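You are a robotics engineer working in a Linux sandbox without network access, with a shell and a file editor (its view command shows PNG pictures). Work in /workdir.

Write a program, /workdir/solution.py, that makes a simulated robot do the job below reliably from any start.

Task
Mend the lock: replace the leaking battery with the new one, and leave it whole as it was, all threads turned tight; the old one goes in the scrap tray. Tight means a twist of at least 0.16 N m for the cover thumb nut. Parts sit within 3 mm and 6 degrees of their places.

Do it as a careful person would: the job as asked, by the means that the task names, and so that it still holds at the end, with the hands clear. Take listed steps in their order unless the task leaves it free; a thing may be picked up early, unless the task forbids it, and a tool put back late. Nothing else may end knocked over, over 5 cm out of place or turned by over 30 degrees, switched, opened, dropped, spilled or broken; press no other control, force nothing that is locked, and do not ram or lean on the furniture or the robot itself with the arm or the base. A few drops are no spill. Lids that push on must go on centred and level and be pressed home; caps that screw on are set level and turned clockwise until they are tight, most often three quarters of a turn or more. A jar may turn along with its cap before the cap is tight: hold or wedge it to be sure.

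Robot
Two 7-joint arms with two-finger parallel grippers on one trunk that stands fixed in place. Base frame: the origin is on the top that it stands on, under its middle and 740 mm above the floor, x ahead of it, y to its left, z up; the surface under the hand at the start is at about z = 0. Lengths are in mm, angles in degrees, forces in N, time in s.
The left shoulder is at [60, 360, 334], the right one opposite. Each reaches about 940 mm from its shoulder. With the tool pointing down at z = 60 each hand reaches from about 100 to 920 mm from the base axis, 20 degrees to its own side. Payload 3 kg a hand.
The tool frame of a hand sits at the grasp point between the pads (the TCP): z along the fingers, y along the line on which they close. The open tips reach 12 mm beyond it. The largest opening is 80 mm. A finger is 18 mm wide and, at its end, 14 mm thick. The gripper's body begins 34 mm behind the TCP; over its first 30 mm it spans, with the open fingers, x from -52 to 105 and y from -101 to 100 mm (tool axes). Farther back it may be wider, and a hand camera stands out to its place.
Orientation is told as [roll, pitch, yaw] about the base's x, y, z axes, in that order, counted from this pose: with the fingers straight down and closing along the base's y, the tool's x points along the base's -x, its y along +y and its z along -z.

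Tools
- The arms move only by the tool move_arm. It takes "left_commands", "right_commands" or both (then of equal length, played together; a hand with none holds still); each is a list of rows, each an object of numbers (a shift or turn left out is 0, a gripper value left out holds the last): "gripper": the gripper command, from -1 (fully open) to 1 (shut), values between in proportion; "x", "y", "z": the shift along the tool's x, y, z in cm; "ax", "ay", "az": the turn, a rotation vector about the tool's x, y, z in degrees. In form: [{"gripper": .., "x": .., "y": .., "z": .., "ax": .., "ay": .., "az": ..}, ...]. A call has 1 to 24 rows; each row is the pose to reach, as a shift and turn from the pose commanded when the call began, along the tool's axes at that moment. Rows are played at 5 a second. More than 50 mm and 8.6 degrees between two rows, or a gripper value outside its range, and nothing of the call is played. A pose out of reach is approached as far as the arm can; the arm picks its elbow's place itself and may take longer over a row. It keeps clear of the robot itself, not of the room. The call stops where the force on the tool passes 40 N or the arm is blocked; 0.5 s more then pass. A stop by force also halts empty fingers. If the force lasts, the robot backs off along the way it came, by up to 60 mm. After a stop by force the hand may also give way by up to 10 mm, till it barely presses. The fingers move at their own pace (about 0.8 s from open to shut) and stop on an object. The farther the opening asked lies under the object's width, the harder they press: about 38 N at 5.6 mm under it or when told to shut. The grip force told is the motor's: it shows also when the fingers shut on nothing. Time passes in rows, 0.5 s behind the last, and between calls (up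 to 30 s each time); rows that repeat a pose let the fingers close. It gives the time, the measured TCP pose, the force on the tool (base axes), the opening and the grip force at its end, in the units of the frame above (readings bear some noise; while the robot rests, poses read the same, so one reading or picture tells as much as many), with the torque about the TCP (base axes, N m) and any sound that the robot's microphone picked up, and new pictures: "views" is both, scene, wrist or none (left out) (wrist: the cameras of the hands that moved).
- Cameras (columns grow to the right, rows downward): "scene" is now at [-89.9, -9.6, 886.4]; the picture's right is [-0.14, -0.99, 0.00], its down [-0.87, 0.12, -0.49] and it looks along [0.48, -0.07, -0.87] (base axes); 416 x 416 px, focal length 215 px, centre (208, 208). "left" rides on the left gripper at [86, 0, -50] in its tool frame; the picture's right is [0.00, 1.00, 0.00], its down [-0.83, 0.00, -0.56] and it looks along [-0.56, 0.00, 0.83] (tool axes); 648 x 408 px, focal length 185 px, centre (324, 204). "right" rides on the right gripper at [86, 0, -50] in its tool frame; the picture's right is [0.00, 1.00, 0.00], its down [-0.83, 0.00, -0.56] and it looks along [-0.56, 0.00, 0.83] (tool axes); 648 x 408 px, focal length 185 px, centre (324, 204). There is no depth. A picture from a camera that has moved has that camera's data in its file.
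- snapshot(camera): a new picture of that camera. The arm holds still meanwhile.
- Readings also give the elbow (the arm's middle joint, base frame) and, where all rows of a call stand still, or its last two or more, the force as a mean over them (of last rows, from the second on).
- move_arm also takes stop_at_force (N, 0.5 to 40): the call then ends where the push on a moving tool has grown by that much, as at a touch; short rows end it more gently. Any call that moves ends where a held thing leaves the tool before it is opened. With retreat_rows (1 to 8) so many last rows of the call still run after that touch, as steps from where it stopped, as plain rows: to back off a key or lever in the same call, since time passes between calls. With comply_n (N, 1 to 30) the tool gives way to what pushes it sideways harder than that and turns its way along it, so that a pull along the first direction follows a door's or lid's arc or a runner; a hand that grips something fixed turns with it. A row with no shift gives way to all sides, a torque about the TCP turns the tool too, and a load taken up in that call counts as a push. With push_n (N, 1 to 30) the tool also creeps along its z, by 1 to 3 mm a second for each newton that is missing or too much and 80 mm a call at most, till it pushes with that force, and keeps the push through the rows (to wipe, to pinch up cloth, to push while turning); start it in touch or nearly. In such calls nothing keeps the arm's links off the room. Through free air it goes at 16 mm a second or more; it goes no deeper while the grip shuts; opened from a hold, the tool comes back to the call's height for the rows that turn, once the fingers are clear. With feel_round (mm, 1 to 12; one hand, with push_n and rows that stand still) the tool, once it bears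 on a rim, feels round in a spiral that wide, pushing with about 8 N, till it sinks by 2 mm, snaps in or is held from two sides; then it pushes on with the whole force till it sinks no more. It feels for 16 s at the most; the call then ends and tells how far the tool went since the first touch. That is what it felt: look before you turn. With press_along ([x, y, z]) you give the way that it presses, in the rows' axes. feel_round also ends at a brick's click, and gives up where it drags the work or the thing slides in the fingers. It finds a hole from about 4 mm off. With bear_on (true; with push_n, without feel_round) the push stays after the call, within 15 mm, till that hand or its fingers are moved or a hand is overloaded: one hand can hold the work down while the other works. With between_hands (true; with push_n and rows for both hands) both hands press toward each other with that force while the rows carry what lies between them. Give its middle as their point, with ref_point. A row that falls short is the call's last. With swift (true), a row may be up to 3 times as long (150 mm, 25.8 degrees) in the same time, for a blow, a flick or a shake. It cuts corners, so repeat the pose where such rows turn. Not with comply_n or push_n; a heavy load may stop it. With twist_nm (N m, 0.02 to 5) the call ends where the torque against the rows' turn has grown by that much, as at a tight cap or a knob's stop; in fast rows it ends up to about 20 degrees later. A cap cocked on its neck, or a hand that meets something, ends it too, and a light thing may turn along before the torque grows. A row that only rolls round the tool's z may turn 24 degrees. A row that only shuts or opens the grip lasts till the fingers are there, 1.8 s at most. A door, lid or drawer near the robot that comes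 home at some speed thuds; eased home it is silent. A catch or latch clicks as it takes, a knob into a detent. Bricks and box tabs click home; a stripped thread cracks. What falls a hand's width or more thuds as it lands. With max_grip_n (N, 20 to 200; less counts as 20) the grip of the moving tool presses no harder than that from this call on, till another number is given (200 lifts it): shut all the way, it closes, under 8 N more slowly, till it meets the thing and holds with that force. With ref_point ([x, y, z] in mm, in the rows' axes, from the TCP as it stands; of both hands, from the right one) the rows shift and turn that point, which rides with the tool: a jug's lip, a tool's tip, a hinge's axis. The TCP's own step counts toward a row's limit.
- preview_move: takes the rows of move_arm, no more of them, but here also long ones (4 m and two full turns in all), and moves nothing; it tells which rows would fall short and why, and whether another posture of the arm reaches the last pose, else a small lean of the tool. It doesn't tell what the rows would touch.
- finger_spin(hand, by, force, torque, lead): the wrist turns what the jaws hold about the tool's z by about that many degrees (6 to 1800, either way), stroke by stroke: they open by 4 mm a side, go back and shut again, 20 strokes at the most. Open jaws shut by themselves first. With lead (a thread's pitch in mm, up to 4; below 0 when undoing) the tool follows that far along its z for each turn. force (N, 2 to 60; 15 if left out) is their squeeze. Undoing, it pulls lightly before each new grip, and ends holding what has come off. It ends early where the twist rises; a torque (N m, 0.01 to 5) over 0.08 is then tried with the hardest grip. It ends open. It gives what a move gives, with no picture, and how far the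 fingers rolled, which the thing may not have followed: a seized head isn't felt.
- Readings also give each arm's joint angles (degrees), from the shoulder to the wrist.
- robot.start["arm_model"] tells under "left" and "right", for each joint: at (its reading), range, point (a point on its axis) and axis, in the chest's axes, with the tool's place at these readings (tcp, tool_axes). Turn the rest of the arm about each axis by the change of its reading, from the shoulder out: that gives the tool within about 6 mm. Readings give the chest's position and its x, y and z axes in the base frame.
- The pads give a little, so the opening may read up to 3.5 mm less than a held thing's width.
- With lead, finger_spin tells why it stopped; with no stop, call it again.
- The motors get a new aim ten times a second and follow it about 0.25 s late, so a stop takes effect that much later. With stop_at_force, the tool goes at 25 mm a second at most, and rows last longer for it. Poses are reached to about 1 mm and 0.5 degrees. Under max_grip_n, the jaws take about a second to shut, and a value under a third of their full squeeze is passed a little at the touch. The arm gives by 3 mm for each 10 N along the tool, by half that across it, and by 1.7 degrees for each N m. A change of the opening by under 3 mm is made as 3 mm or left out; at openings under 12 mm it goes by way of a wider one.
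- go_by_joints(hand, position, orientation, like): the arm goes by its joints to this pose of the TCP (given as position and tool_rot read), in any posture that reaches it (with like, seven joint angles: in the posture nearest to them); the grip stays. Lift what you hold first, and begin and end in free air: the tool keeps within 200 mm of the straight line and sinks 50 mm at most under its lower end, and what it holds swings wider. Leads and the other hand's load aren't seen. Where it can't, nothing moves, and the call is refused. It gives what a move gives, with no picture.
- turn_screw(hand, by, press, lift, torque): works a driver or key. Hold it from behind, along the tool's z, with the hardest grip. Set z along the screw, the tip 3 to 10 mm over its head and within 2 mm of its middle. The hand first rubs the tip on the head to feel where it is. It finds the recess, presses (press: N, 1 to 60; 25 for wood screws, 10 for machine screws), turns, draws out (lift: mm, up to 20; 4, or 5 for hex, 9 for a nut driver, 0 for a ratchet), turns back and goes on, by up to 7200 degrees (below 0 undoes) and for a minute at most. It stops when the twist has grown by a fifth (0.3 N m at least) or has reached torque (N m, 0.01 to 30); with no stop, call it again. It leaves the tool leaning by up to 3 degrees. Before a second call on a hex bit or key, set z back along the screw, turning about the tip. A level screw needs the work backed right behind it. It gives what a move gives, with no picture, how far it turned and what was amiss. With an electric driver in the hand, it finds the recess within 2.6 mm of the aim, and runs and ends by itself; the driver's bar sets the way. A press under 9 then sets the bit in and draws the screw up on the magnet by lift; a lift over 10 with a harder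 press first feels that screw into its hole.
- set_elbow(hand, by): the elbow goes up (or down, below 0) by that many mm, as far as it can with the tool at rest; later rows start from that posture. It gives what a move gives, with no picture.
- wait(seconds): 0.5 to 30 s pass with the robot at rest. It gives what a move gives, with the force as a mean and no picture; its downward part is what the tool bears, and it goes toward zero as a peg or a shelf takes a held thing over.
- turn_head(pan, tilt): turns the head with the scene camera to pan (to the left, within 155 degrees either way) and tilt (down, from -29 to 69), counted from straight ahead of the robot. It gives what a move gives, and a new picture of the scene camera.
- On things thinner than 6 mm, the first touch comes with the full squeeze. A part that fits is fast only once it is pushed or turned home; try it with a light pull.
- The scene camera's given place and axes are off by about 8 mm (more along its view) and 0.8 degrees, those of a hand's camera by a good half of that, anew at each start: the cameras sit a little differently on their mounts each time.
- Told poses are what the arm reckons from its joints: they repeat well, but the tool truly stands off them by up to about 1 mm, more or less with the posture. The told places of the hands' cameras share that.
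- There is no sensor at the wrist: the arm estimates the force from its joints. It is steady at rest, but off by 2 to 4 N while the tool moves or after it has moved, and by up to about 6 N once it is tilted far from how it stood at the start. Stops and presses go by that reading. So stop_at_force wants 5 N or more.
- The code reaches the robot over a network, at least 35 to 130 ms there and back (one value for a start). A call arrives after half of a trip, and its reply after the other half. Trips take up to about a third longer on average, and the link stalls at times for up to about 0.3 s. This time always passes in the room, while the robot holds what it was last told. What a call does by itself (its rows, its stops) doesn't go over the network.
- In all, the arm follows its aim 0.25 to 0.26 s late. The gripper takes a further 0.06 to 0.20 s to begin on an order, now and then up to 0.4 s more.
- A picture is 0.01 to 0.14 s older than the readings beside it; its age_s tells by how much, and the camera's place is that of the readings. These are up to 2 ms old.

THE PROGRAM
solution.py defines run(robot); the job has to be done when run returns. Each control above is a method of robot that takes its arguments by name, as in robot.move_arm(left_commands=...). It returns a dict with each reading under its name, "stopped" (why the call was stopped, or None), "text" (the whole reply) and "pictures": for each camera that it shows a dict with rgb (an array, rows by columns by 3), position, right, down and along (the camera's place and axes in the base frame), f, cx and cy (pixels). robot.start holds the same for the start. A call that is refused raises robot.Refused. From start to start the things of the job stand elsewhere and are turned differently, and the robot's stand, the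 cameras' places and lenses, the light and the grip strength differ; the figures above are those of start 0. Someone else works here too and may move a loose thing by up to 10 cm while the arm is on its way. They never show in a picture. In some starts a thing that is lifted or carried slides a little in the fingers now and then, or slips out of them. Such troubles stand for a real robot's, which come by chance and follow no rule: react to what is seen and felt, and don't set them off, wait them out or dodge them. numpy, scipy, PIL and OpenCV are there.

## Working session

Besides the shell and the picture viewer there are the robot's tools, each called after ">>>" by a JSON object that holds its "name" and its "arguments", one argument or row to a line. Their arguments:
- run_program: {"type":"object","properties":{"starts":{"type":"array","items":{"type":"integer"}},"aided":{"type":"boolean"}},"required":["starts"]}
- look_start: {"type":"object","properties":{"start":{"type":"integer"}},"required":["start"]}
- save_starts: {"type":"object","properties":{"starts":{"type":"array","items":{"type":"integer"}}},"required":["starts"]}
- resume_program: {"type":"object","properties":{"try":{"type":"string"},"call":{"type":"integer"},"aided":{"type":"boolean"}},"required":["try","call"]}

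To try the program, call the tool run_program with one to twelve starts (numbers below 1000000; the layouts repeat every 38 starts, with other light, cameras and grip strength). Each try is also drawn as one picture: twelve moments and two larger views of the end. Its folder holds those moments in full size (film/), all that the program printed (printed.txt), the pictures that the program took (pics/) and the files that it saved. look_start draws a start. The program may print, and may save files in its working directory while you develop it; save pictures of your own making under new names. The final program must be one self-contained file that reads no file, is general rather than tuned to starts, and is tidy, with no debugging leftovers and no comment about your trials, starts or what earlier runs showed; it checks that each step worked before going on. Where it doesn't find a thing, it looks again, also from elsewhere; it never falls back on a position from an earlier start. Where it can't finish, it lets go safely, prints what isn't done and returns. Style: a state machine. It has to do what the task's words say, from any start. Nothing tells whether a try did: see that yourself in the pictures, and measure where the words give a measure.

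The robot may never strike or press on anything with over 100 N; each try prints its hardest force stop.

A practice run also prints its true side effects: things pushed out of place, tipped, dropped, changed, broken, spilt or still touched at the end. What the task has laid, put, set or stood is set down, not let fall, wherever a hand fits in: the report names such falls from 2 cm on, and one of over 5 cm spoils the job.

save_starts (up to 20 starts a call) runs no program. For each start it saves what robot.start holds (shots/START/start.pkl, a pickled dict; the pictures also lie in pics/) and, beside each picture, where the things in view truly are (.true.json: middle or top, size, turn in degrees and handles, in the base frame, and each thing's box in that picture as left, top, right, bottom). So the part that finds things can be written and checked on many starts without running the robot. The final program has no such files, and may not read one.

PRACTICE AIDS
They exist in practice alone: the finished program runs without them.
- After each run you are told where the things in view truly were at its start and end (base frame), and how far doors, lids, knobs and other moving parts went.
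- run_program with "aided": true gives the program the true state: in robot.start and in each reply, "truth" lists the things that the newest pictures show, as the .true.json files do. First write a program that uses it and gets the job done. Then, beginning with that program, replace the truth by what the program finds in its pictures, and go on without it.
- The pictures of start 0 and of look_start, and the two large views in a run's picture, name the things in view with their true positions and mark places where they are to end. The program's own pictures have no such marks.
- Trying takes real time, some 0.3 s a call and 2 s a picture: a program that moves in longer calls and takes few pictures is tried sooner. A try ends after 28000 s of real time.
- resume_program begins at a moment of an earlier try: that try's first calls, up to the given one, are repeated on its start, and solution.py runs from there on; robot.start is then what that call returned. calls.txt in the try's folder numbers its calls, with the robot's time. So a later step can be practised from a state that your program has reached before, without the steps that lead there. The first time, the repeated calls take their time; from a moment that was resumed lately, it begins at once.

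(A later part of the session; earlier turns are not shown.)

View /workdir/v/a.png

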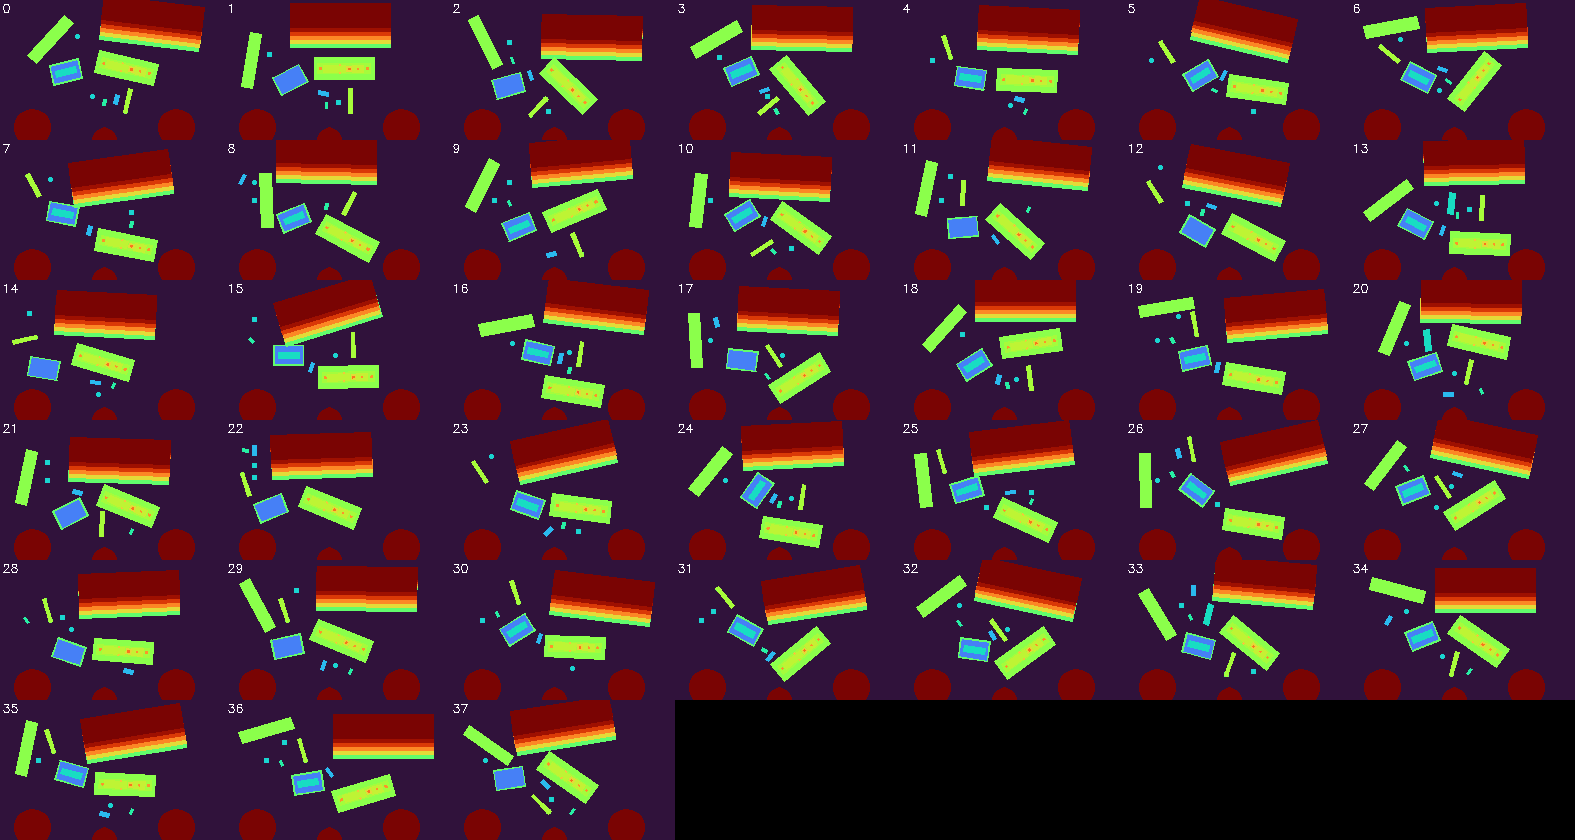

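```bash
cd /workdir && ls && wc -l src/* && cat mk.sh && cat src/a_geometry.py src/b_things.py
```

```text
final.py
grid.py
k_t.py
kin0.py
mk.sh
mont.py
old
pics
pr.sh
runs
shots
solution.py
src
start0
t.py
tab.py
topng.py
v
v_leaf.py
v_top.py
vlib.py
  155 src/a_geometry.py
   94 src/b_things.py
  188 src/c_vision.py
  184 src/d_arm.py
  213 src/e_room.py
  408 src/f_job.py
    1 src/x_layouts.py
   69 src/x_log.py
 1312 total
#!/bin/bash
cd /workdir; cat src/[a-f]_*.py > final.py
if [ "$1" = final ]; then cp final.py solution.py; else cat final.py src/x_log.py $1 > solution.py; fi
python3 -m pyflakes final.py 2>/dev/null; python3 -c "import solution"; wc -l final.py
"""Replaces the leaking battery of a key-card door lock.

The left arm takes the lock apart (lever, thumb turn, two thumb nuts, cover, clamp, battery) and
builds it up again in the reverse order; the right arm helps where the left cannot reach. Things
are found by fitting their outlines to the pictures. The job is a state machine (class Job) that
moves one part at a time and checks each move. Lengths are in mm, angles in degrees, forces in N.
"""
import itertools
import re
from collections import Counter
from dataclasses import dataclass
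from enum import Enum

import cv2
import numpy as np
from scipy.optimize import least_squares
from scipy.spatial.transform import Rotation

UP = np.array([0.0, 0.0, 1.0])
DOWN = np.diag([-1.0, 1.0, -1.0])


class Trouble(Exception):
    """A step went wrong and has to be tried again."""


class Stuck(Exception):
    """A step went wrong too often."""


# ---------------------------------------------------------------- geometry
# A frame is a 4 x 4 matrix. A tool pose is [x, y, z, roll, pitch, yaw], the yaw not wrapped.

def turn(roll=0.0, pitch=0.0, yaw=0.0):
    return Rotation.from_euler("xyz", [roll, pitch, yaw], degrees=True).as_matrix()


def frame(position=(0, 0, 0), rotation=np.eye(3)):
    matrix = np.eye(4)
    matrix[:3, :3], matrix[:3, 3] = rotation, position
    return matrix


def flat(x=0.0, y=0.0, z=0.0, yaw=0.0):
    return frame((x, y, z), turn(yaw=yaw))


def twist(six):
    return frame(six[:3], Rotation.from_rotvec(six[3:], degrees=True).as_matrix())


def apply(matrix, points):
    return np.asarray(points, float) @ matrix[:3, :3].T + matrix[:3, 3]


def inverse(matrix):
    return frame(-matrix[:3, :3].T @ matrix[:3, 3], matrix[:3, :3].T)


def heading(matrix):
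    return float(np.degrees(np.arctan2(matrix[1, 0], matrix[0, 0])))


def tilt(matrix):
    return float(np.degrees(np.arccos(np.clip(matrix[2, 2], -1, 1))))


def levelled(matrix, z=0.0):
    return flat(*matrix[:2, 3], z, heading(matrix))


def distance(first, second):
    return float(np.linalg.norm(first[:3, 3] - second[:3, 3]))


def angle(first, second):
    return float(np.degrees(Rotation.from_matrix(first[:3, :3].T @ second[:3, :3]).magnitude()))


def wrap(degrees, period=360.0):
    return (degrees + period / 2) % period - period / 2


def ramp(values, zero, one):
    return np.clip((values - zero) / (one - zero), 0.0, 1.0)


def lattice(*axes):
    return np.stack(np.meshgrid(*axes, indexing="ij"), -1).reshape(-1, len(axes)).astype(float)


def tool_frame(pose):
    return frame(pose[:3], turn(*pose[3:]) @ DOWN)


def tool_pose(matrix):
    angles = Rotation.from_matrix(matrix[:3, :3] @ DOWN).as_euler("xyz", degrees=True)
    return np.r_[matrix[:3, 3], angles]


def shifted(pose, z=0.0, yaw=0.0):
    return pose + np.array([0, 0, z, 0, 0, yaw])


def box(length, width, foot, top, x=0.0, y=0.0):
    return np.array([[1, 1], [-1, 1], [-1, -1], [1, -1]]) * [length / 2, width / 2] + [x, y], foot, top


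def cylinder(radius, foot, top, x=0.0, y=0.0):
    angles = np.radians(np.arange(0, 360, 22.5))
    return np.c_[x + radius * np.cos(angles), y + radius * np.sin(angles)], foot, top


class Shape:
    """A union of upright convex prisms (outline, foot, top), with points along their edges and filling them."""

    def __init__(self, *prisms):
        self.prisms, self.corners, self.planes, samples = prisms, [], [], []
        for outline, foot, top in prisms:
            low, high = (np.c_[outline, np.full(len(outline), z)] for z in (foot, top))
            along = np.roll(low, -1, 0) - low
            out = np.cross(along, UP) / np.linalg.norm(along, axis=1)[:, None]
            self.corners.append(np.r_[low, high])
            self.planes.append((np.r_[out, [UP, -UP]], np.r_[(out * low).sum(1), top, -foot]))
            for i in range(len(outline)):
                edges = [(high[i], along[i], UP, out[i] if top > foot else -UP, out[i] + UP * (top > foot))]
                if top > foot:
                    edges += [(low[i], along[i], -UP, out[i], out[i] - UP),
                              (low[i], high[i] - low[i], out[i], out[i - 1], out[i] + out[i - 1])]
                for start, way, face, other, outward in edges:
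                    length = np.linalg.norm(way)
                    count = int(np.clip(length / 2, 2, 50))
                    samples += [(start + way * (k + 0.5) / count, way / length, face, other, outward)
                                for k in range(count)]
        self.points, self.tangents, self.faces, self.others, self.outward = np.transpose(samples, (1, 0, 2))
        self.low, self.high = self.points.min(0), self.points.max(0)
        self.filling = np.vstack([lattice(*(np.linspace(low, high, int((high - low) / step) + 2) for low, high, step
                                            in zip(corners.min(0), corners.max(0), (18, 18, 1000))))
                                  for corners in self.corners])

    def placed(self, x, z):
        return Shape(*((outline + [x, 0], foot + z, top + z) for outline, foot, top in self.prisms))

    def hides(self, pose, eye, points):
        """Tells for each point whether this shape stands between it and the eye."""
        back = inverse(pose)
        eye = apply(back, eye)
        rays = apply(back, points) - eye
        hidden = np.zeros(len(points), bool)
        for normals, offsets in self.planes:
            rates = rays @ normals.T + 1e-9
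            crossings = (offsets - 0.3 - normals @ eye) / rates
            enter = np.where(rates < 0, crossings, 0.0).max(1)
            hidden |= enter < np.where(rates > 0, crossings, 1.0).min(1).clip(max=1.0)
        return hidden


# ---------------------------------------------------------------- the things of the job
# The lock's x runs from its battery end to its thumb turn end, its y along the lever, its z up from
# the table. A part has the same axes and its origin in its foot.

# Hue, its spread, and the ramps (from 0 to 1) of saturation and of value, the lit table being white.
COLOURS = {
    "wood": (28, 14, (0.2, 0.45), (0.03, 0.08)),
    "yellow": (47, 7, (0.15, 0.45), (0.08, 0.16)),
    "orange": (27, 8, (0.35, 0.65), (0.15, 0.35)),
    "red": (2, 10, (0.2, 0.45), (0.05, 0.12)),
    "blue": (215, 15, (0.25, 0.55), (0.1, 0.25)),
    "grey": (190, 105, (-1, 0), (0.8, 0.62)),
    "black": (0, 180, (-1, 0), (0.3, 0.14)),
}


@dataclass(eq=False)
class Thing:
    name: str
    shape: Shape
    looks: list                 # (shape, colour): the outlines to go by; no colour is any edge
    period: float = 180.0       # the turn after which it is the same again
    place: str = "astray"       # astray (to be found), table, loose (anywhere else), lock, tray or hand
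    pose: np.ndarray = None


@dataclass(eq=False)
class Part(Thing):
    seat: np.ndarray = None     # its frame in the lock
    grip: np.ndarray = None     # the tool's frame in the part
    width: float = 0.0          # between the fingers
    opening: float = 0.0        # of the fingers while they pass it
    lead_in: float = 0.0        # how far over its seat it meets its pins, spindle or brackets
    fastening: str = None       # snap or thread
    fast: bool = False          # it was felt to go home


def make_part(name, prisms, colour, seat, grip, width, opening, lead_in, **more):
    shape = Shape(*prisms)
    more = {"looks": [(shape, colour)], "place": "lock", **more}
    return Part(name, shape, seat=flat(seat[0], 0, seat[1]), grip=tool_frame([0, 0, grip[0], 0, 0, grip[1]]),
                width=width, opening=opening, lead_in=lead_in, **more)


BLOCK = Shape(box(299.5, 109.5, 0, 36))
BLOCK_TOP = Shape(box(299.5, 109.5, 36, 36))
WORKS = Shape(box(262, 49, 36, 41), box(110, 36, 41, 48, -48), box(56, 36, 41, 50, 70),
              box(24, 24, 41, 60, 26), box(8, 8, 60, 96, 26), box(6, 6, 50, 86, 70),
              *(box(9, 9, 41, 86, x) for x in (-116, 116)), *(box(5, 5, 41, 68, -22.5, y) for y in (-20, 20)))
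COVER = [box(270, 58.3, 0, 36)]
WINDOW = Shape(box(70, 36, 36, 36, -55))
LEVER = [box(18.4, 124, 32, 42, 0, 52.2), cylinder(11.4, 0, 32), box(18, 8, 4, 32, 0, 109)]
BATTERY = [box(104.5, 29.8, 0.8, 16.3)]
LABEL = lattice(np.arange(-42, -13, 1), np.arange(-5, 6, 1), [17])
NUT = [cylinder(12.1, 3.5, 14.3)]
THREAD_TURNS, THREAD_LENGTH = 6, 6.0
TRAY = Shape(box(150, 100, 0, 4), *(box(150, 3, 4, 30, 0, y) for y in (-48.5, 48.5)),
             *(box(3, 100, 4, 30, x) for x in (-73.5, 73.5)))
TRAY_OUTSIDE = Shape(box(150, 100, 0, 30))
TRAY_FLOOR = 4.0
PAGE = Shape(box(420, 315, 0, 0))
PAGE_REST = frame((0, -8, 132), turn(roll=56))
LEAFLET = Shape(*(box(500, 220 - 20 * k, 0, 30 * k + 30, 0, 10 * k - 10) for k in range(9)))
PILLARS = Shape(cylinder(45, 0, 500), *(cylinder(75, 0, 400, 60, y) for y in (-360, 360)))
HAND_BODY = box(157, 202, -64, -34, 26.5)
PALM = box(70, 210, -100, -33)


def make_parts():
    """The lock's parts in the order in which they come off, and the new battery."""
    return [
        make_part("lever", LEVER, "black", (26, 74), (26, -90), 22.7, 38, 22, period=360, fastening="snap"),
        make_part("thumb turn", [box(12.6, 29.8, 1.4, 21.5)], "red", (70, 74), (15, -90), 12.5, 30, 12,
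                  fastening="snap"),
        make_part("far nut", NUT, "yellow", (116, 73), (14, 0), 23.3, 36, 13, period=45, fastening="thread"),
        make_part("near nut", NUT, "yellow", (-116, 73), (14, 0), 23.3, 36, 13, period=45, fastening="thread"),
        make_part("cover", COVER, None, (0, 37), (31, 0), 57.9, 74, 32, period=360,
                  looks=[(WINDOW, "black"), (Shape(*COVER), None)]),
        make_part("clamp", [box(17.8, 49.3, 0.5, 10.2)], "orange", (-22.5, 58), (13.8, 0), 49.3, 64, 11),
        make_part("old battery", BATTERY, "grey", (-48, 41), (16, 0), 29.5, 44, 8),
        make_part("new battery", BATTERY, "blue", (-48, 41), (16, 0), 29.5, 44, 8, period=360, place="astray"),
    ]


def fingers(opening):
    """The open fingers in the tool's frame."""
    return [box(length, width, foot, top, 0, side * (opening + width) / 2) for side in (-1, 1)
            for length, width, foot, top in ((19, 14, -8, 12), (20, 26, -20, -8), (24, 44, -34, -20))]


def hand_points(opening):
    return Shape(HAND_BODY, *fingers(opening)).filling
```

```bash
cd /workdir && cat src/c_vision.py src/d_arm.py
```

```text
# ---------------------------------------------------------------- seeing

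class View:
    """One picture, balanced so that the lit table is white. Blinds are (shape, frame) that hide things."""

    def __init__(self, picture, mount=np.eye(4), hand=()):
        axes = np.array([picture[name] for name in ("right", "down", "along")], float).T
        self.camera = frame(picture["position"], Rotation.from_matrix(axes).as_matrix()) @ mount
        self.focal, self.centre = picture["f"], np.array([picture["cx"], picture["cy"]]) - 0.5
        self.hand, self.blinds = list(hand), []
        rgb = cv2.GaussianBlur(np.asarray(picture["rgb"], np.float32), (0, 0), 0.6) + 0.5
        self.size = np.array(rgb.shape[1::-1])
        pixels = rgb[:rgb.shape[0] * 2 // 3:3, ::3].reshape(-1, 3)
        paleness = pixels.min(1) / pixels.max(1)
        pale = pixels[paleness >= min(0.7, np.percentile(paleness, 80))]
        light = pale.sum(1)
        low, high = np.percentile(light, [60, 90])
        self.rgb = rgb / np.median(pale[(light >= low) & (light <= high)], 0).astype(np.float32)
        self.hue, self.saturation, self.value = cv2.split(cv2.cvtColor(self.rgb + 0.02, cv2.COLOR_RGB2HSV))
        self.masks = {}

    def mask(self, colour):
        """How well each pixel fits a named colour, from 0 to 1; "print" is fine detail of any colour."""
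        if colour == "print" and colour not in self.masks:
            smooth = cv2.GaussianBlur(self.value, (0, 0), 2)
            self.masks[colour] = ramp(cv2.GaussianBlur(np.abs(self.value / smooth - 1), (0, 0), 2.5), 0.02, 0.08)
        if colour not in self.masks:
            hue, spread, saturation, value = COLOURS[colour]
            shade = ramp(self.saturation, *saturation) * ramp(self.value, *value)
            self.masks[colour] = shade * ramp(np.abs(wrap(self.hue - hue)), spread + 5, spread)
        return self.masks[colour]

    def spread(self, colour, point, width):
        """A colour's mask, grown by what that width at that point measures in the picture."""
        size = int(np.clip(width * self.focal / np.linalg.norm(point - self.camera[:3, 3]), 5, 90))
        return cv2.dilate(self.mask(colour), np.ones((size, size)))

    def project(self, points, camera=None):
        local = apply(inverse(self.camera if camera is None else camera), points)
        return local[..., :2] / np.maximum(local[..., 2:], 1.0) * self.focal + self.centre

    def sample(self, image, points):
        pixels = np.clip(np.rint(self.project(points)), 0, self.size - 1).astype(int)
        return image[pixels[..., 1], pixels[..., 0]]

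    def shows(self, points):
        pixels = self.project(points)
        seen = ((pixels > 3) & (pixels < self.size - 4)).all(1) & (apply(inverse(self.camera), points)[:, 2] > 15)
        for shape, pose in self.hand + self.blinds:
            seen[seen] = ~shape.hides(pose, self.camera[:3, 3], points[seen])
        return seen

    def outline(self, shape, pose):
        """The visible outline: its points on the shape, their pixels and the outward normals there."""
        eye = self.camera[:3, 3]
        sight = apply(inverse(pose), eye) - shape.points
        rim = ((sight * shape.faces).sum(1) > 0) != ((sight * shape.others).sum(1) > 0)
        beyond = apply(pose, shape.points[rim] + 0.6 * shape.outward[rim])
        rim[rim] = self.shows(apply(pose, shape.points[rim])) & ~shape.hides(pose, eye, beyond)
        local = shape.points[rim]
        pixels = self.project(apply(pose, local))
        along = self.project(apply(pose, local + 0.1 * shape.tangents[rim])) - pixels
        inward = self.project(apply(pose, local - 0.1 * shape.outward[rim])) - pixels
        normals = along[:, ::-1] * [1, -1] / (np.linalg.norm(along, axis=1)[:, None] + 1e-9)
        return local, pixels, normals * -np.sign((normals * inward).sum(1))[:, None]

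    def offsets(self, pixels, normals, colour, reach):
        """How far along each normal the colour ends or, with no colour, any edge lies; NaN if nowhere."""
        if not len(pixels):
            return np.zeros(0)
        steps = np.arange(-reach - 2, reach + 2.01, 0.5)
        image = self.mask(colour) if colour else self.rgb
        profile = 0
        for side in (-1, 0, 1):
            centres = pixels + side * normals[:, ::-1] * [1, -1]
            spots = (centres[:, None] + normals[:, None] * steps[:, None]).astype(np.float32)
            profile = profile + cv2.remap(image, spots, None, cv2.INTER_LINEAR, borderMode=cv2.BORDER_REPLICATE) / 3
        change = profile[:, 2:-4] - profile[:, 4:-2]
        if colour:
            strength = (profile[:, :-6] - profile[:, 6:] + change) / 2
        else:
            grey = change.mean(2, keepdims=True)
            strength = 4.5 * np.linalg.norm(2 * (change - grey) + grey, axis=2)
        steps = steps[3:-3]
        best = np.argmax((strength * np.exp(-0.5 * (steps / reach) ** 2))[:, 1:-1], 1) + 1
        before, peak, after = (strength[np.arange(len(best)), best + k] for k in (-1, 0, 1))
        between = 0.25 * (before - after) / np.minimum(before - 2 * peak + after, -1e-6)
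        return np.where(peak > 0.2, steps[best] + np.clip(between, -0.5, 0.5), np.nan)


def fit(views, rounds, pose, doubt, axes=None, mount_doubt=(0,) * 6):
    """Fits a frame, and with mount_doubt the camera's mount, to outlines; returns it and the mount's change.

    A round is (reach in pixels, looks). The doubts tell how far it may be off along and about
    three axes; 0 holds that one.
    """
    axes = frame(pose[:3, 3]) if axes is None else axes
    spread = np.r_[doubt, mount_doubt].astype(float)
    cameras, free = [view.camera for view in views], spread > 0

    def unpack(values):
        change = np.zeros(12)
        change[free] = values * spread[free]
        return axes @ twist(change[:6]) @ inverse(axes) @ pose, twist(change[6:])

    def misfit(values, found, scale):
        placed, mount = unpack(values)
        gaps = np.concatenate([((view.project(apply(placed, local), camera @ mount) - pixels) * normals).sum(1) - off
                               for view, camera, local, pixels, normals, off in found])
        return np.r_[np.sign(gaps) * scale * np.sqrt(np.log1p((gaps / scale) ** 2)), values]

    values = np.zeros(free.sum())
    for reach, looks in rounds:
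        found = []
        for (view, camera), (shape, colour) in itertools.product(zip(views, cameras), looks):
            local, pixels, normals = view.outline(shape, unpack(values)[0])
            off = view.offsets(pixels, normals, colour, reach)
            found.append((view, camera, *(array[np.isfinite(off)] for array in (local, pixels, normals, off))))
        values = least_squares(misfit, values, args=(found, reach / 4), method="lm", xtol=1e-3, max_nfev=200).x
        for view, camera in zip(views, cameras):
            view.camera = camera @ unpack(values)[1]
    return unpack(values)


def agreement(views, looks, pose):
    """The share of the visible outlines that lies on edges of the pictures."""
    hits = []
    for view, (shape, _) in itertools.product(views, looks):
        _, pixels, normals = view.outline(shape, pose)
        hits += list(np.abs(view.offsets(pixels, normals, None, 3)) < 1.1)
    return sum(hits) / max(len(hits), 12)


def rounds_for(looks, reaches):
    """Rounds that close in by colour and end on the edges."""
    coloured, plain = [look for look in looks if look[1]], [(shape, None) for shape, _ in looks]
    return [(reach, coloured) for reach in reaches] + [(2, plain), (1.5, plain)]


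def refine(views, looks, pose, doubt, reaches=(8, 4, 2), axes=None):
    """Fits a frame by colour and by edges alone; returns the better one's agreement and frame."""
    plain = [(shape, None) for shape, _ in looks]
    poses = [fit(views, rounds, pose, doubt, axes)[0]
             for rounds in (rounds_for(looks, reaches), [(reach, plain) for reach in (4, 2, 1.5)])]
    return max(((agreement(views, looks, pose), pose) for pose in poses), key=lambda pair: pair[0])


def probes(shape, rest):
    """For a shape's first prism resting so: points on its top, and rings around its top and its foot."""
    square = lattice(np.linspace(-1, 1, 5), np.linspace(-1, 1, 5), [1])
    ring = square[np.abs(square[:, :2]).max(1) == 1]
    corners = shape.corners[0]
    middle, half = (corners.max(0) + corners.min(0)) / 2, np.ptp(corners, axis=0) / 2
    wide = half * [1.08, 1.08, 1] + [5, 5, 0]
    return [apply(rest, middle + points) for points in
            (square * half * [0.8, 0.8, 1], ring * wide, ring * wide * [1, 1, -1])]


def search(views, looks, rests, area, yaws, count=3):
    """Tries a thing at all places of the area (x and y range) and at all yaws; returns the best (score, frame)."""
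    looks, best = [look for look in looks if look[1]], []
    for rest in rests:
        top = probes(looks[0][0], rest)[0]
        anchor, sides = top.mean(0), np.ptp(top[:, :2], axis=0)
        spots = lattice(*(np.arange(*span, np.clip(sides.min() / 5, 4, 14)) for span in area), [anchor[2]])
        seen = np.array([view.shows(spots) for view in views])
        near = np.array([view.sample(view.spread(looks[0][1], spots.mean(0), sides.min()), spots) for view in views])
        turns = np.arange(*yaws, np.clip(900 / sides.max(), 6, 20))
        rows, columns = lattice(np.flatnonzero((seen & (near > 0.5)).any(0)), range(len(turns))).astype(int).T
        rotations, scores = np.array([turn(yaw=yaw).T for yaw in turns]), np.zeros(len(rows))
        for shape, colour in looks:
            groups = [spots[rows, None] + ((points - anchor) @ rotations)[columns] for points in probes(shape, rest)]
            for view, share in zip(views, seen / (seen.sum(0) + 0.3 * (len(views) - seen.sum(0)))):
                inside, high, low = (view.sample(view.mask(colour), points) for points in groups)
                scores += share[rows] * (inside.mean(1) - np.minimum(high, low).mean(1)) / len(looks)
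            kept = np.argsort(-scores)[:6000]
            rows, columns, scores = rows[kept], columns[kept], scores[kept]
        for _ in range(count):
            if not len(scores) or scores[0] < 0.15:
                break
            spot, yaw = spots[rows[0]], turns[columns[0]]
            best.append((scores[0], flat(*spot, yaw) @ frame(-anchor) @ rest))
            kept = (np.linalg.norm(spots[rows] - spot, axis=1) > sides.max() / 2) | \
                   (np.abs(wrap(turns[columns] - yaw, yaws[1] - yaws[0])) > 50)
            rows, columns, scores = rows[kept], columns[kept], scores[kept]
    return sorted(best, key=lambda pair: -pair[0])


# ---------------------------------------------------------------- moving

def eased(length, speed):
    """The shares of a way that are done after each row, with a gentle start and stop."""
    for count in itertools.count(1):
        rising = 14.0 * (np.arange(count) + 0.6)
        steps = np.minimum(speed, np.minimum(rising, rising[::-1]))
        if steps.sum() >= length:
            return np.cumsum(steps) / steps.sum()


class Arm:
    """One arm and its camera. aim is the pose that it is commanded to, pose the measured one."""
    REACH = (300.0, 720.0)      # from the shoulder, with the tool upright
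    WRIST = (-157.0, 68.0)      # the last joint's range, well inside its ends
    PARKED = ((500, 420, 420), [50, -28, -48, 124, -20, 78, 8])
    READY = ((480, 300, 330), [5, -10, 0, 138, 0, 53, 0])
    GIVE = 0.36                 # along the tool, in mm for each N

    def __init__(self, robot, side):
        self.robot, self.side = robot, side
        self.sign = 1.0 if side == "left" else -1.0
        self.shoulder = np.array([60.0, 360.0 * self.sign])
        self.mount, self.heard = None, ""
        self.read(robot.start)
        self.aim = self.pose

    def read(self, reply):
        self.opening = reply[self.side + "_opening"]
        pose = np.r_[reply[self.side + "_position"], reply[self.side + "_tool_rot"]]
        self.pose = self.wound(pose, reply[self.side + "_joint angles"][6])
        self.heard += " ".join(re.findall("heard:.*", reply["text"]))
        return reply

    def polar(self, position):
        x, y = position[..., 0] - self.shoulder[0], position[..., 1] - self.shoulder[1]
        return np.hypot(x, y), np.degrees(np.arctan2(y, x))

    def spans(self, position):
        return self.REACH[0] <= self.polar(position)[0] <= self.REACH[1]

    def wrist(self, pose):
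        """About where the last joint stands at a pose."""
        return self.sign * (pose[..., 5] - self.polar(pose)[1])

    def strain(self, pose):
        return abs(self.wrist(pose) - sum(self.WRIST) / 2)

    def wound(self, pose, wrist=sum(WRIST) / 2):
        """The same pose, with the yaw that brings the last joint nearest to an angle."""
        return shifted(pose, yaw=self.sign * 360.0 * np.round((wrist - self.wrist(pose)) / 360.0))

    def pose_at(self, tool):
        return self.wound(tool_pose(tool))

    def sweep(self, goal, count, bulge=0.0):
        """Poses from the aim to a goal, round the shoulder."""
        shares = np.linspace(0, 1, count)
        poses = self.aim + np.outer(shares, goal - self.aim)
        radius, azimuth = (first + shares * (last - first) for first, last in zip(*map(self.polar, (self.aim, goal))))
        radius, azimuth = radius + bulge * np.sin(np.pi * shares), np.radians(azimuth)
        poses[:, :2] = self.shoulder + radius[:, None] * np.c_[np.cos(azimuth), np.sin(azimuth)]
        return poses

    def rows(self, poses):
        here, rows = inverse(tool_frame(self.aim)), []
        for pose in poses:
            step = here @ tool_frame(pose)
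            spin, expected = Rotation.from_matrix(step[:3, :3]).as_rotvec(degrees=True), self.aim[5] - pose[5]
            if abs(expected) > 150 and spin[2] * expected < 0:
                spin *= 1 - 360.0 / np.linalg.norm(spin)
            rows.append(dict(zip(("x", "y", "z", "ax", "ay", "az"), map(float, np.r_[step[:3, 3] / 10, spin]))))
        return rows

    def misses(self, poses):
        """The indices of those poses, taken in turn, that are out of reach."""
        text = self.robot.preview_move(**{self.side + "_commands": self.rows(poses)})["text"]
        return [int(row) - 1 for rows in re.findall(r"fall short: row ([\d, ]+)", text)
                for row in re.findall(r"\d+", rows)]

    def reaches(self, pose, hover=0.0):
        """Tells whether the arm can come down to a pose from that far above it."""
        way = self.sweep(pose, 7)[1:]
        way[:, 2] = max(200.0, pose[2] + hover)
        return max(self.misses([*way, shifted(pose, hover), pose]), default=0) < len(way)

    def play(self, poses, openings=(), **options):
        """Plays a row for each pose; returns why the call ended early, or None."""
        rows, start = self.rows(poses), self.aim
        for index, opening in dict(openings).items():
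            rows[index]["gripper"] = float(np.clip(1 - opening / 40, -1, 1))
        reply = self.read(self.robot.move_arm(**{self.side + "_commands": rows}, **options))
        ended = reply["stopped"] or ("out of reach" if "out of reach" in reply["text"] else None)
        way = poses[-1] - start
        if "on the row's line" in reply["text"] and np.linalg.norm(way[:3]) > 0.5:
            self.aim = start + way * np.dot(self.pose[:3] - start[:3], way[:3]) / np.dot(way[:3], way[:3])
        else:
            self.aim = self.pose if ended else poses[-1]
        if "left the tool" in reply["text"]:
            raise Trouble("it slipped out of the fingers")
        return ended

    def follow(self, path, speed, opening=None, **options):
        """Moves through the poses of a path, by speed mm a row at most; returns why it ended early, or None."""
        path = np.vstack([self.aim, path])
        legs = np.diff(path, axis=0)
        lengths = np.maximum(np.linalg.norm(legs[:, :3], axis=1), np.linalg.norm(legs[:, 3:], axis=1) * speed / 7.8)
        marks = np.r_[0, np.cumsum(lengths + 1e-6)]
        calls = int(np.ceil(len(eased(marks[-1], speed)) / 21))
        for call in range(calls):
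            stations = (call + eased(marks[-1] / calls, speed)) * marks[-1] / calls
            poses = np.array([np.interp(stations, marks, column) for column in path.T]).T
            ended = self.play(poses, {} if opening is None else {0: opening}, **options)
            if ended:
                return ended
        return None

    def strays(self):
        off = np.abs(self.pose - self.aim)
        return off[:3].max() > 1.2 or off[3:].max() > 0.7

    def go(self, *path, speed=40.0, opening=None):
        """Moves through free air and comes to rest at the path's end."""
        ended = self.follow(path, speed, opening)
        if not ended and self.strays():
            self.wait()
        if (self.strays() or ended == "out of reach") and np.abs(self.pose - path[-1]).max() < 25:
            self.aim = self.pose
            ended = self.follow(path[-1], 15.0)
        if ended:
            raise Trouble(f"the {self.side} arm stopped: {ended}")

    def touch(self, goal, slack=0.0, force=8.0):
        """Moves slowly toward a goal; tells whether it met something. Farther than slack from it, it makes sure."""
        for _ in range(3):
            before = self.pose
            ended = self.follow(goal, 4.0, stop_at_force=force)
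            if ended == "out of reach":
                raise Trouble(f"the {self.side} arm stopped: {ended}")
            if not ended or abs(self.pose[2] - goal[2]) < slack or abs(self.pose[2] - before[2]) < 1:
                break
        return bool(ended)

    def feel(self, width):
        """Presses lightly and feels round until what it holds sinks in."""
        self.play([self.aim] * 3, push_n=10, feel_round=width)
        self.aim = self.pose

    def press(self, force):
        """Presses down on what it touches, and eases off again."""
        self.play([shifted(self.aim, -force * self.GIVE * share) for share in (0.3, 0.6, 0.8, 1, 1, 1, 1, 0.5, 0.05)])

    def grip(self, opening, **options):
        self.play([self.aim], {0: opening}, **options)

    def wait(self):
        self.read(self.robot.wait(seconds=0.5))

    def posture(self, posture):
        (x, y, z), joints = posture
        self.read(self.robot.go_by_joints(hand=self.side, position=[x, y * self.sign, z], orientation=[0, 0, 0],
                                          like=joints))
        self.aim = self.pose

    def look(self):
        picture = self.robot.snapshot(camera=self.side)["pictures"][self.side]
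        hand = Shape(PALM, *fingers(self.opening)), tool_frame(self.pose)
        return View(picture, np.eye(4) if self.mount is None else self.mount, [hand])

    def roll_range(self):
        """The lowest and the highest yaw to which the hand can roll where it is."""
        ends = []
        for wrist in self.WRIST:
            span = self.sign * (wrist - self.wrist(self.aim))
            yaws = np.linspace(0, span, min(int(abs(span) / 10) + 2, 24))
            missed = self.misses([shifted(self.aim, yaw=yaw) for yaw in yaws])
            ends.append(self.aim[5] + (yaws[max(missed[0] - 1, 0)] - 5 * np.sign(span) if missed else span))
        return min(ends), max(ends)

    def roll_rows(self, start, yaw):
        return [shifted(start, yaw=step) for step in
                np.linspace(0, yaw - start[5], int(abs(yaw - start[5]) / 23) + 2)[1:]]
```

```bash
cd /workdir && cat src/e_room.py
```

```text
# ---------------------------------------------------------------- the room

class Room:
    """What is known of the things: it finds them in views, and plans on a map of their heights."""
    TABLE = ((60, 700), (-640, 480))
    PARKING = ((110, 620), (-150, 460))
    WALL = 670.0
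    CORNER, CELL, CELLS = np.array([-150.0, -800.0]), 5.0, np.array([200, 300])

    def __init__(self):
        self.parts = make_parts()
        *self.outer, self.old, self.new = self.parts
        self.nuts = [part for part in self.outer if part.fastening == "thread"]
        self.lock = Thing("lock", Shape(*BLOCK.prisms, *WORKS.prisms), [(BLOCK, "wood"), (BLOCK_TOP, None)], 360)
        self.tray = Thing("scrap tray", TRAY, [(TRAY_OUTSIDE, "red")])
        self.leaflet = Thing("leaflet", LEAFLET, [(PAGE, "print")], 360)
        self.pillars = self.heights([(PILLARS, np.eye(4))], 15)

    def next_move(self):
        """The part that is to be moved next, or None, and where it goes."""
        if self.old.place != "tray":
            part = next((part for part in self.outer if part.place != "table"), self.old)
            return part, "tray" if part is self.old else "table"
        stack = [self.new, *self.outer[::-1]]
        return next((part for part in stack if not (part.place == "lock" and part.fast)), None), "lock"

    def pose(self, thing):
        if thing.place != "lock":
            return thing.pose
        return None if self.lock.pose is None else self.lock.pose @ thing.seat

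    def solids(self, *without):
        things = [thing for thing in (self.lock, self.tray, self.leaflet, *self.parts) if thing not in without]
        return [(thing.shape, self.pose(thing)) for thing in things if self.pose(thing) is not None]

    # ---- finding things in views

    def seated_looks(self, parts):
        return [(part.looks[0][0].placed(part.seat[0, 3], part.seat[2, 3]), part.looks[0][1])
                for part in parts if part.place == "lock"]

    def looks(self, thing, coarse=False):
        """What a thing is told by. The lock adds its nuts and, for a coarse search, all its outer parts."""
        return thing.looks + (self.seated_looks(self.outer if coarse else self.nuts) if thing is self.lock else [])

    def blind(self, views, thing):
        """Lets all else that is known hide what lies behind it in the views."""
        without = [thing] + [nut for nut in self.nuts if thing is self.lock and nut.place == "lock"]
        blinds = self.solids(*without) + [(PILLARS, np.eye(4))]
        if thing is self.lock and thing.pose is not None:
            blinds.append((WORKS, thing.pose))
        for view in views:
            view.blinds = blinds

    def survey(self, view):
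        """Takes the rough places of the things not yet seen from a picture of the whole table."""
        for thing, rest, yaws, least in ((self.lock, np.eye(4), (-180, 180), 0.24),
                                         (self.leaflet, PAGE_REST, (-130, -50), 0.5),
                                         (self.tray, np.eye(4), (0, 180), 0.7), (self.new, flat(z=8), (0, 180), 0.5)):
            if thing.pose is None:
                self.blind([view], thing)
                hits = search([view], self.looks(thing, coarse=True), [rest], self.TABLE, yaws)
                if hits and hits[0][0] > least:
                    thing.pose = hits[0][1] @ inverse(rest)

    def candidates(self, thing, views, centre, radius):
        known, thing.pose = thing.pose, None
        self.blind(views, thing)
        thing.pose = known
        area = [(max(middle - radius, low), min(middle + radius, high))
                for middle, (low, high) in zip(centre, self.TABLE)]
        rests = [flat(z=z) for z in ((3, 40, 74) if thing in self.parts else (0,))]
        twins = [self.pose(nut) for nut in self.nuts if thing in self.nuts and nut is not thing]
        hits = search(views, self.looks(thing, coarse=True), rests, area, (0, thing.period), 4)
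        return [pose for _, pose in hits if all(np.linalg.norm((pose - twin)[:2, 3]) > 20 for twin in twins)][:8]

    def calibrate(self, views, centre, radius):
        """Fits the lock and the camera's mount to views from all round it; returns both frames, or Nones."""
        known, cameras, looks, fits = self.lock.pose, [view.camera for view in views], self.looks(self.lock), []
        for self.lock.pose in self.candidates(self.lock, views, centre, radius)[:2]:
            for view, camera in zip(views, cameras):
                view.camera = camera
            mount = np.eye(4)
            for rounds in (rounds_for(looks, (20, 12, 6))[:3], rounds_for(looks, (4, 3))):
                self.blind(views, self.lock)
                self.lock.pose, change = fit(views, rounds, self.lock.pose, (20, 20, 0, 0, 0, 5),
                                             mount_doubt=(8, 8, 8, 1, 1, 1))
                mount = mount @ change
            fits.append((agreement(views, looks, self.lock.pose), self.lock.pose, mount))
        self.lock.pose = known
        score, pose, mount = max(fits, key=lambda found: found[0], default=(0, None, None))
        return (pose, mount) if score > 0.5 and len(views) > 1 else (None, None)

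    def recognise(self, thing, views, centre, radius):
        """Looks for a thing within a radius, in any slight tilt; returns its frame, or None."""
        known, fits = thing.pose, []
        doubt = (10, 10, 15, 12, 12, 8) if thing in self.parts else (15, 15, 0, 0, 0, 8)
        for thing.pose in self.candidates(thing, views, centre, radius):
            for reaches in ((14, 8), (4, 2)):
                self.blind(views, thing)
                score, thing.pose = refine(views, self.looks(thing), thing.pose, doubt, reaches)
            fits.append((score, thing.pose))
        thing.pose = known
        score, pose = max(fits, key=lambda pair: pair[0], default=(0, None))
        return pose if score > 0.5 else None

    def settle(self, thing, pose, views):
        """Enters a thing that was found at a frame: which way round it is and what it lies on."""
        if thing is self.new:
            ends = [sum(view.sample(view.saturation, apply(pose @ flat(yaw=yaw), LABEL)).mean() for view in views)
                    for yaw in (0, 180)]
            pose = pose @ flat(yaw=180 * int(np.argmin(ends)))
        elif thing.pose is not None:
            pose = pose @ flat(yaw=thing.period * round(wrap(heading(thing.pose) - heading(pose)) / thing.period))
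        thing.pose, thing.place = pose, "loose"
        if thing not in self.parts or (abs(pose[2, 3]) < 3.5 and tilt(pose) < 6):
            thing.pose, thing.place = levelled(pose), "table"
        elif thing is self.old and np.all(np.abs(apply(inverse(self.tray.pose), pose[:3, 3])) < (35, 35, 12)):
            thing.place = "tray"
        elif self.seated(thing, pose):
            thing.place = "lock"
        if thing in self.parts:
            thing.fast &= thing.place == "lock"

    def seated(self, part, pose):
        off = inverse(self.lock.pose @ part.seat) @ pose
        turned = 0 if part in self.nuts else abs(wrap(heading(off), part.period))
        return np.linalg.norm(off[:3, 3]) < 3 and max(turned, tilt(off)) < 5

    def refit(self, thing, view, doubt):
        self.blind([view], thing)
        return refine([view], self.looks(thing), self.pose(thing), (doubt, doubt, 0, 0, 0, doubt * (thing.period > 45)))

    def follow_up(self, thing, view):
        """Makes a thing's frame more exact from a close view; if it isn't there, it counts as astray."""
        if thing.place == "lock":
            self.follow_up(self.lock, view)
        score, pose = self.refit(thing, view, 2 if thing is self.lock else 5)
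        if thing is self.lock and sum(len(view.outline(shape, pose)[0]) for shape, _ in self.looks(thing)) < 50:
            return
        if score < 0.4 or (thing.place == "lock" and distance(pose, self.pose(thing)) > 4):
            thing.pose, thing.place = self.pose(thing), "astray"
            raise Trouble(f"the {thing.name} is not where it should be")
        thing.pose = pose

    # ---- planning

    def heights(self, solids, margin):
        grid = np.zeros(self.CELLS, np.float32)
        prisms = [apply(pose, corners) for shape, pose in solids for corners in shape.corners]
        for corners in sorted(prisms, key=lambda corners: corners[:, 2].max()):
            cells = np.rint((corners[:, :2] - self.CORNER) / self.CELL).astype(np.int32)
            cv2.fillConvexPoly(grid, cv2.convexHull(cells[:, ::-1].copy()), float(corners[:, 2].max()))
        size = 2 * round(margin / self.CELL) + 1
        return cv2.dilate(grid, cv2.getStructuringElement(cv2.MORPH_ELLIPSE, (size, size)))

    def height_at(self, grid, points):
        cells = np.clip(np.rint((points[..., :2] - self.CORNER) / self.CELL), 0, self.CELLS - 1).astype(int)
        return grid[cells[..., 0], cells[..., 1]]

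    def depth(self, grid, points):
        """How deep the points of a body lie under the map at the most."""
        return (self.height_at(grid, points) - points[..., 2]).max(-1)

    def cleared(self, pose):
        """The pose, raised as far as the open hand needs."""
        points = apply(tool_frame(pose), hand_points(80))
        return shifted(pose, max(self.depth(self.heights(self.solids(), 20), points) + 20, 0))

    def routes(self, arm, goal, opening, part=None, held=None):
        """Paths to a goal, the best first. They pass over what is in the way; a part is carried low."""
        grid, paths = self.heights(self.solids(part), 15), []
        load = np.zeros((1, 3)) if part is None else apply(held, part.shape.filling)
        body, way = np.r_[load, hand_points(opening)], np.abs(goal - arm.aim)
        length = np.linalg.norm(way[:2])
        for bulge in (0, 50, -50, 100, -100, 160, -160)[:7 if length > 80 else 1]:
            path = arm.sweep(goal, int((length + abs(bulge) + 2 * way[3:].max()) / 10) + 2, bulge)
            points = np.array([apply(tool_frame(pose), body) for pose in path])
            needed = path[:, 2] + self.depth(grid, points) + 15
            needed = np.maximum(needed, 0 if part else min(arm.aim[2], goal[2]))
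            needed[[0, -1]] = np.maximum(needed[[0, -1]], [arm.aim[2], goal[2]])
            apart = np.abs(np.subtract.outer(*[np.arange(len(path))] * 2))
            path[:, 2] = (needed - 15 * np.maximum(apart - 1, 0)).max(1)
            barred = self.height_at(self.pillars, points[:, :len(load)]).any() or points[..., 0].max() > self.WALL
            paths.append((path[:, 2].mean() + 0.06 * abs(bulge) + 1000 * barred, np.vstack([path, goal])))
        return [path for _, path in sorted(paths, key=lambda pair: pair[0])]

    def spots(self, part, held, arm, taker):
        """Free places on the table where an arm can lay a part and the taker can pick it up; the best first."""
        start, found = self.pose(part), []
        spots = lattice(*(np.arange(*span, 15) for span in self.PARKING), [0])
        spots = spots[[all(hand.REACH[0] + 35 <= hand.polar(spot)[0] <= hand.REACH[1] - 20 for hand in (arm, taker))
                       for spot in spots]]
        grips, hand = {taker: part.grip, arm: inverse(held)}, hand_points(part.opening)
        body = np.vstack([part.shape.filling] + [apply(grip, hand) for grip in (part.grip, inverse(held))])
        grids = {margin: np.maximum(self.heights(self.solids(part), margin), self.pillars) for margin in (12, 24, 40)}
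        for yaw in heading(start) + np.arange(-180, 180, 20):
            points = spots[:, None] + body @ turn(yaw=yaw).T
            own = points[:, :len(part.shape.filling), :2]
            fit_for = ((own > np.min(self.PARKING, 1)) & (own < np.max(self.PARKING, 1))).all((1, 2))
            fit_for &= points[..., 0].max(1) < self.WALL
            for user, grip in grips.items():
                wrists = user.wrist(np.c_[spots, 0 * spots] + tool_pose(flat(yaw=yaw) @ grip))
                fit_for &= np.abs(wrap(wrists - np.mean(user.WRIST))) < np.ptp(user.WRIST) / 2
            room = np.zeros(len(spots))
            for margin, grid in grids.items():
                tops = self.height_at(grid, points[fit_for])
                room[fit_for] += margin * ((tops == 0) | (tops < points[fit_for][..., 2] - 4)).all(1)
            costs = np.linalg.norm(spots - start[:3, 3], axis=1) + abs(yaw - heading(start)) - 4 * room
            found += [(costs[i], flat(*spots[i], yaw)) for i in np.argsort(costs + 1e6 * (room == 0))[:4] if room[i]]
        return [spot for _, spot in sorted(found, key=lambda pair: pair[0])]
```

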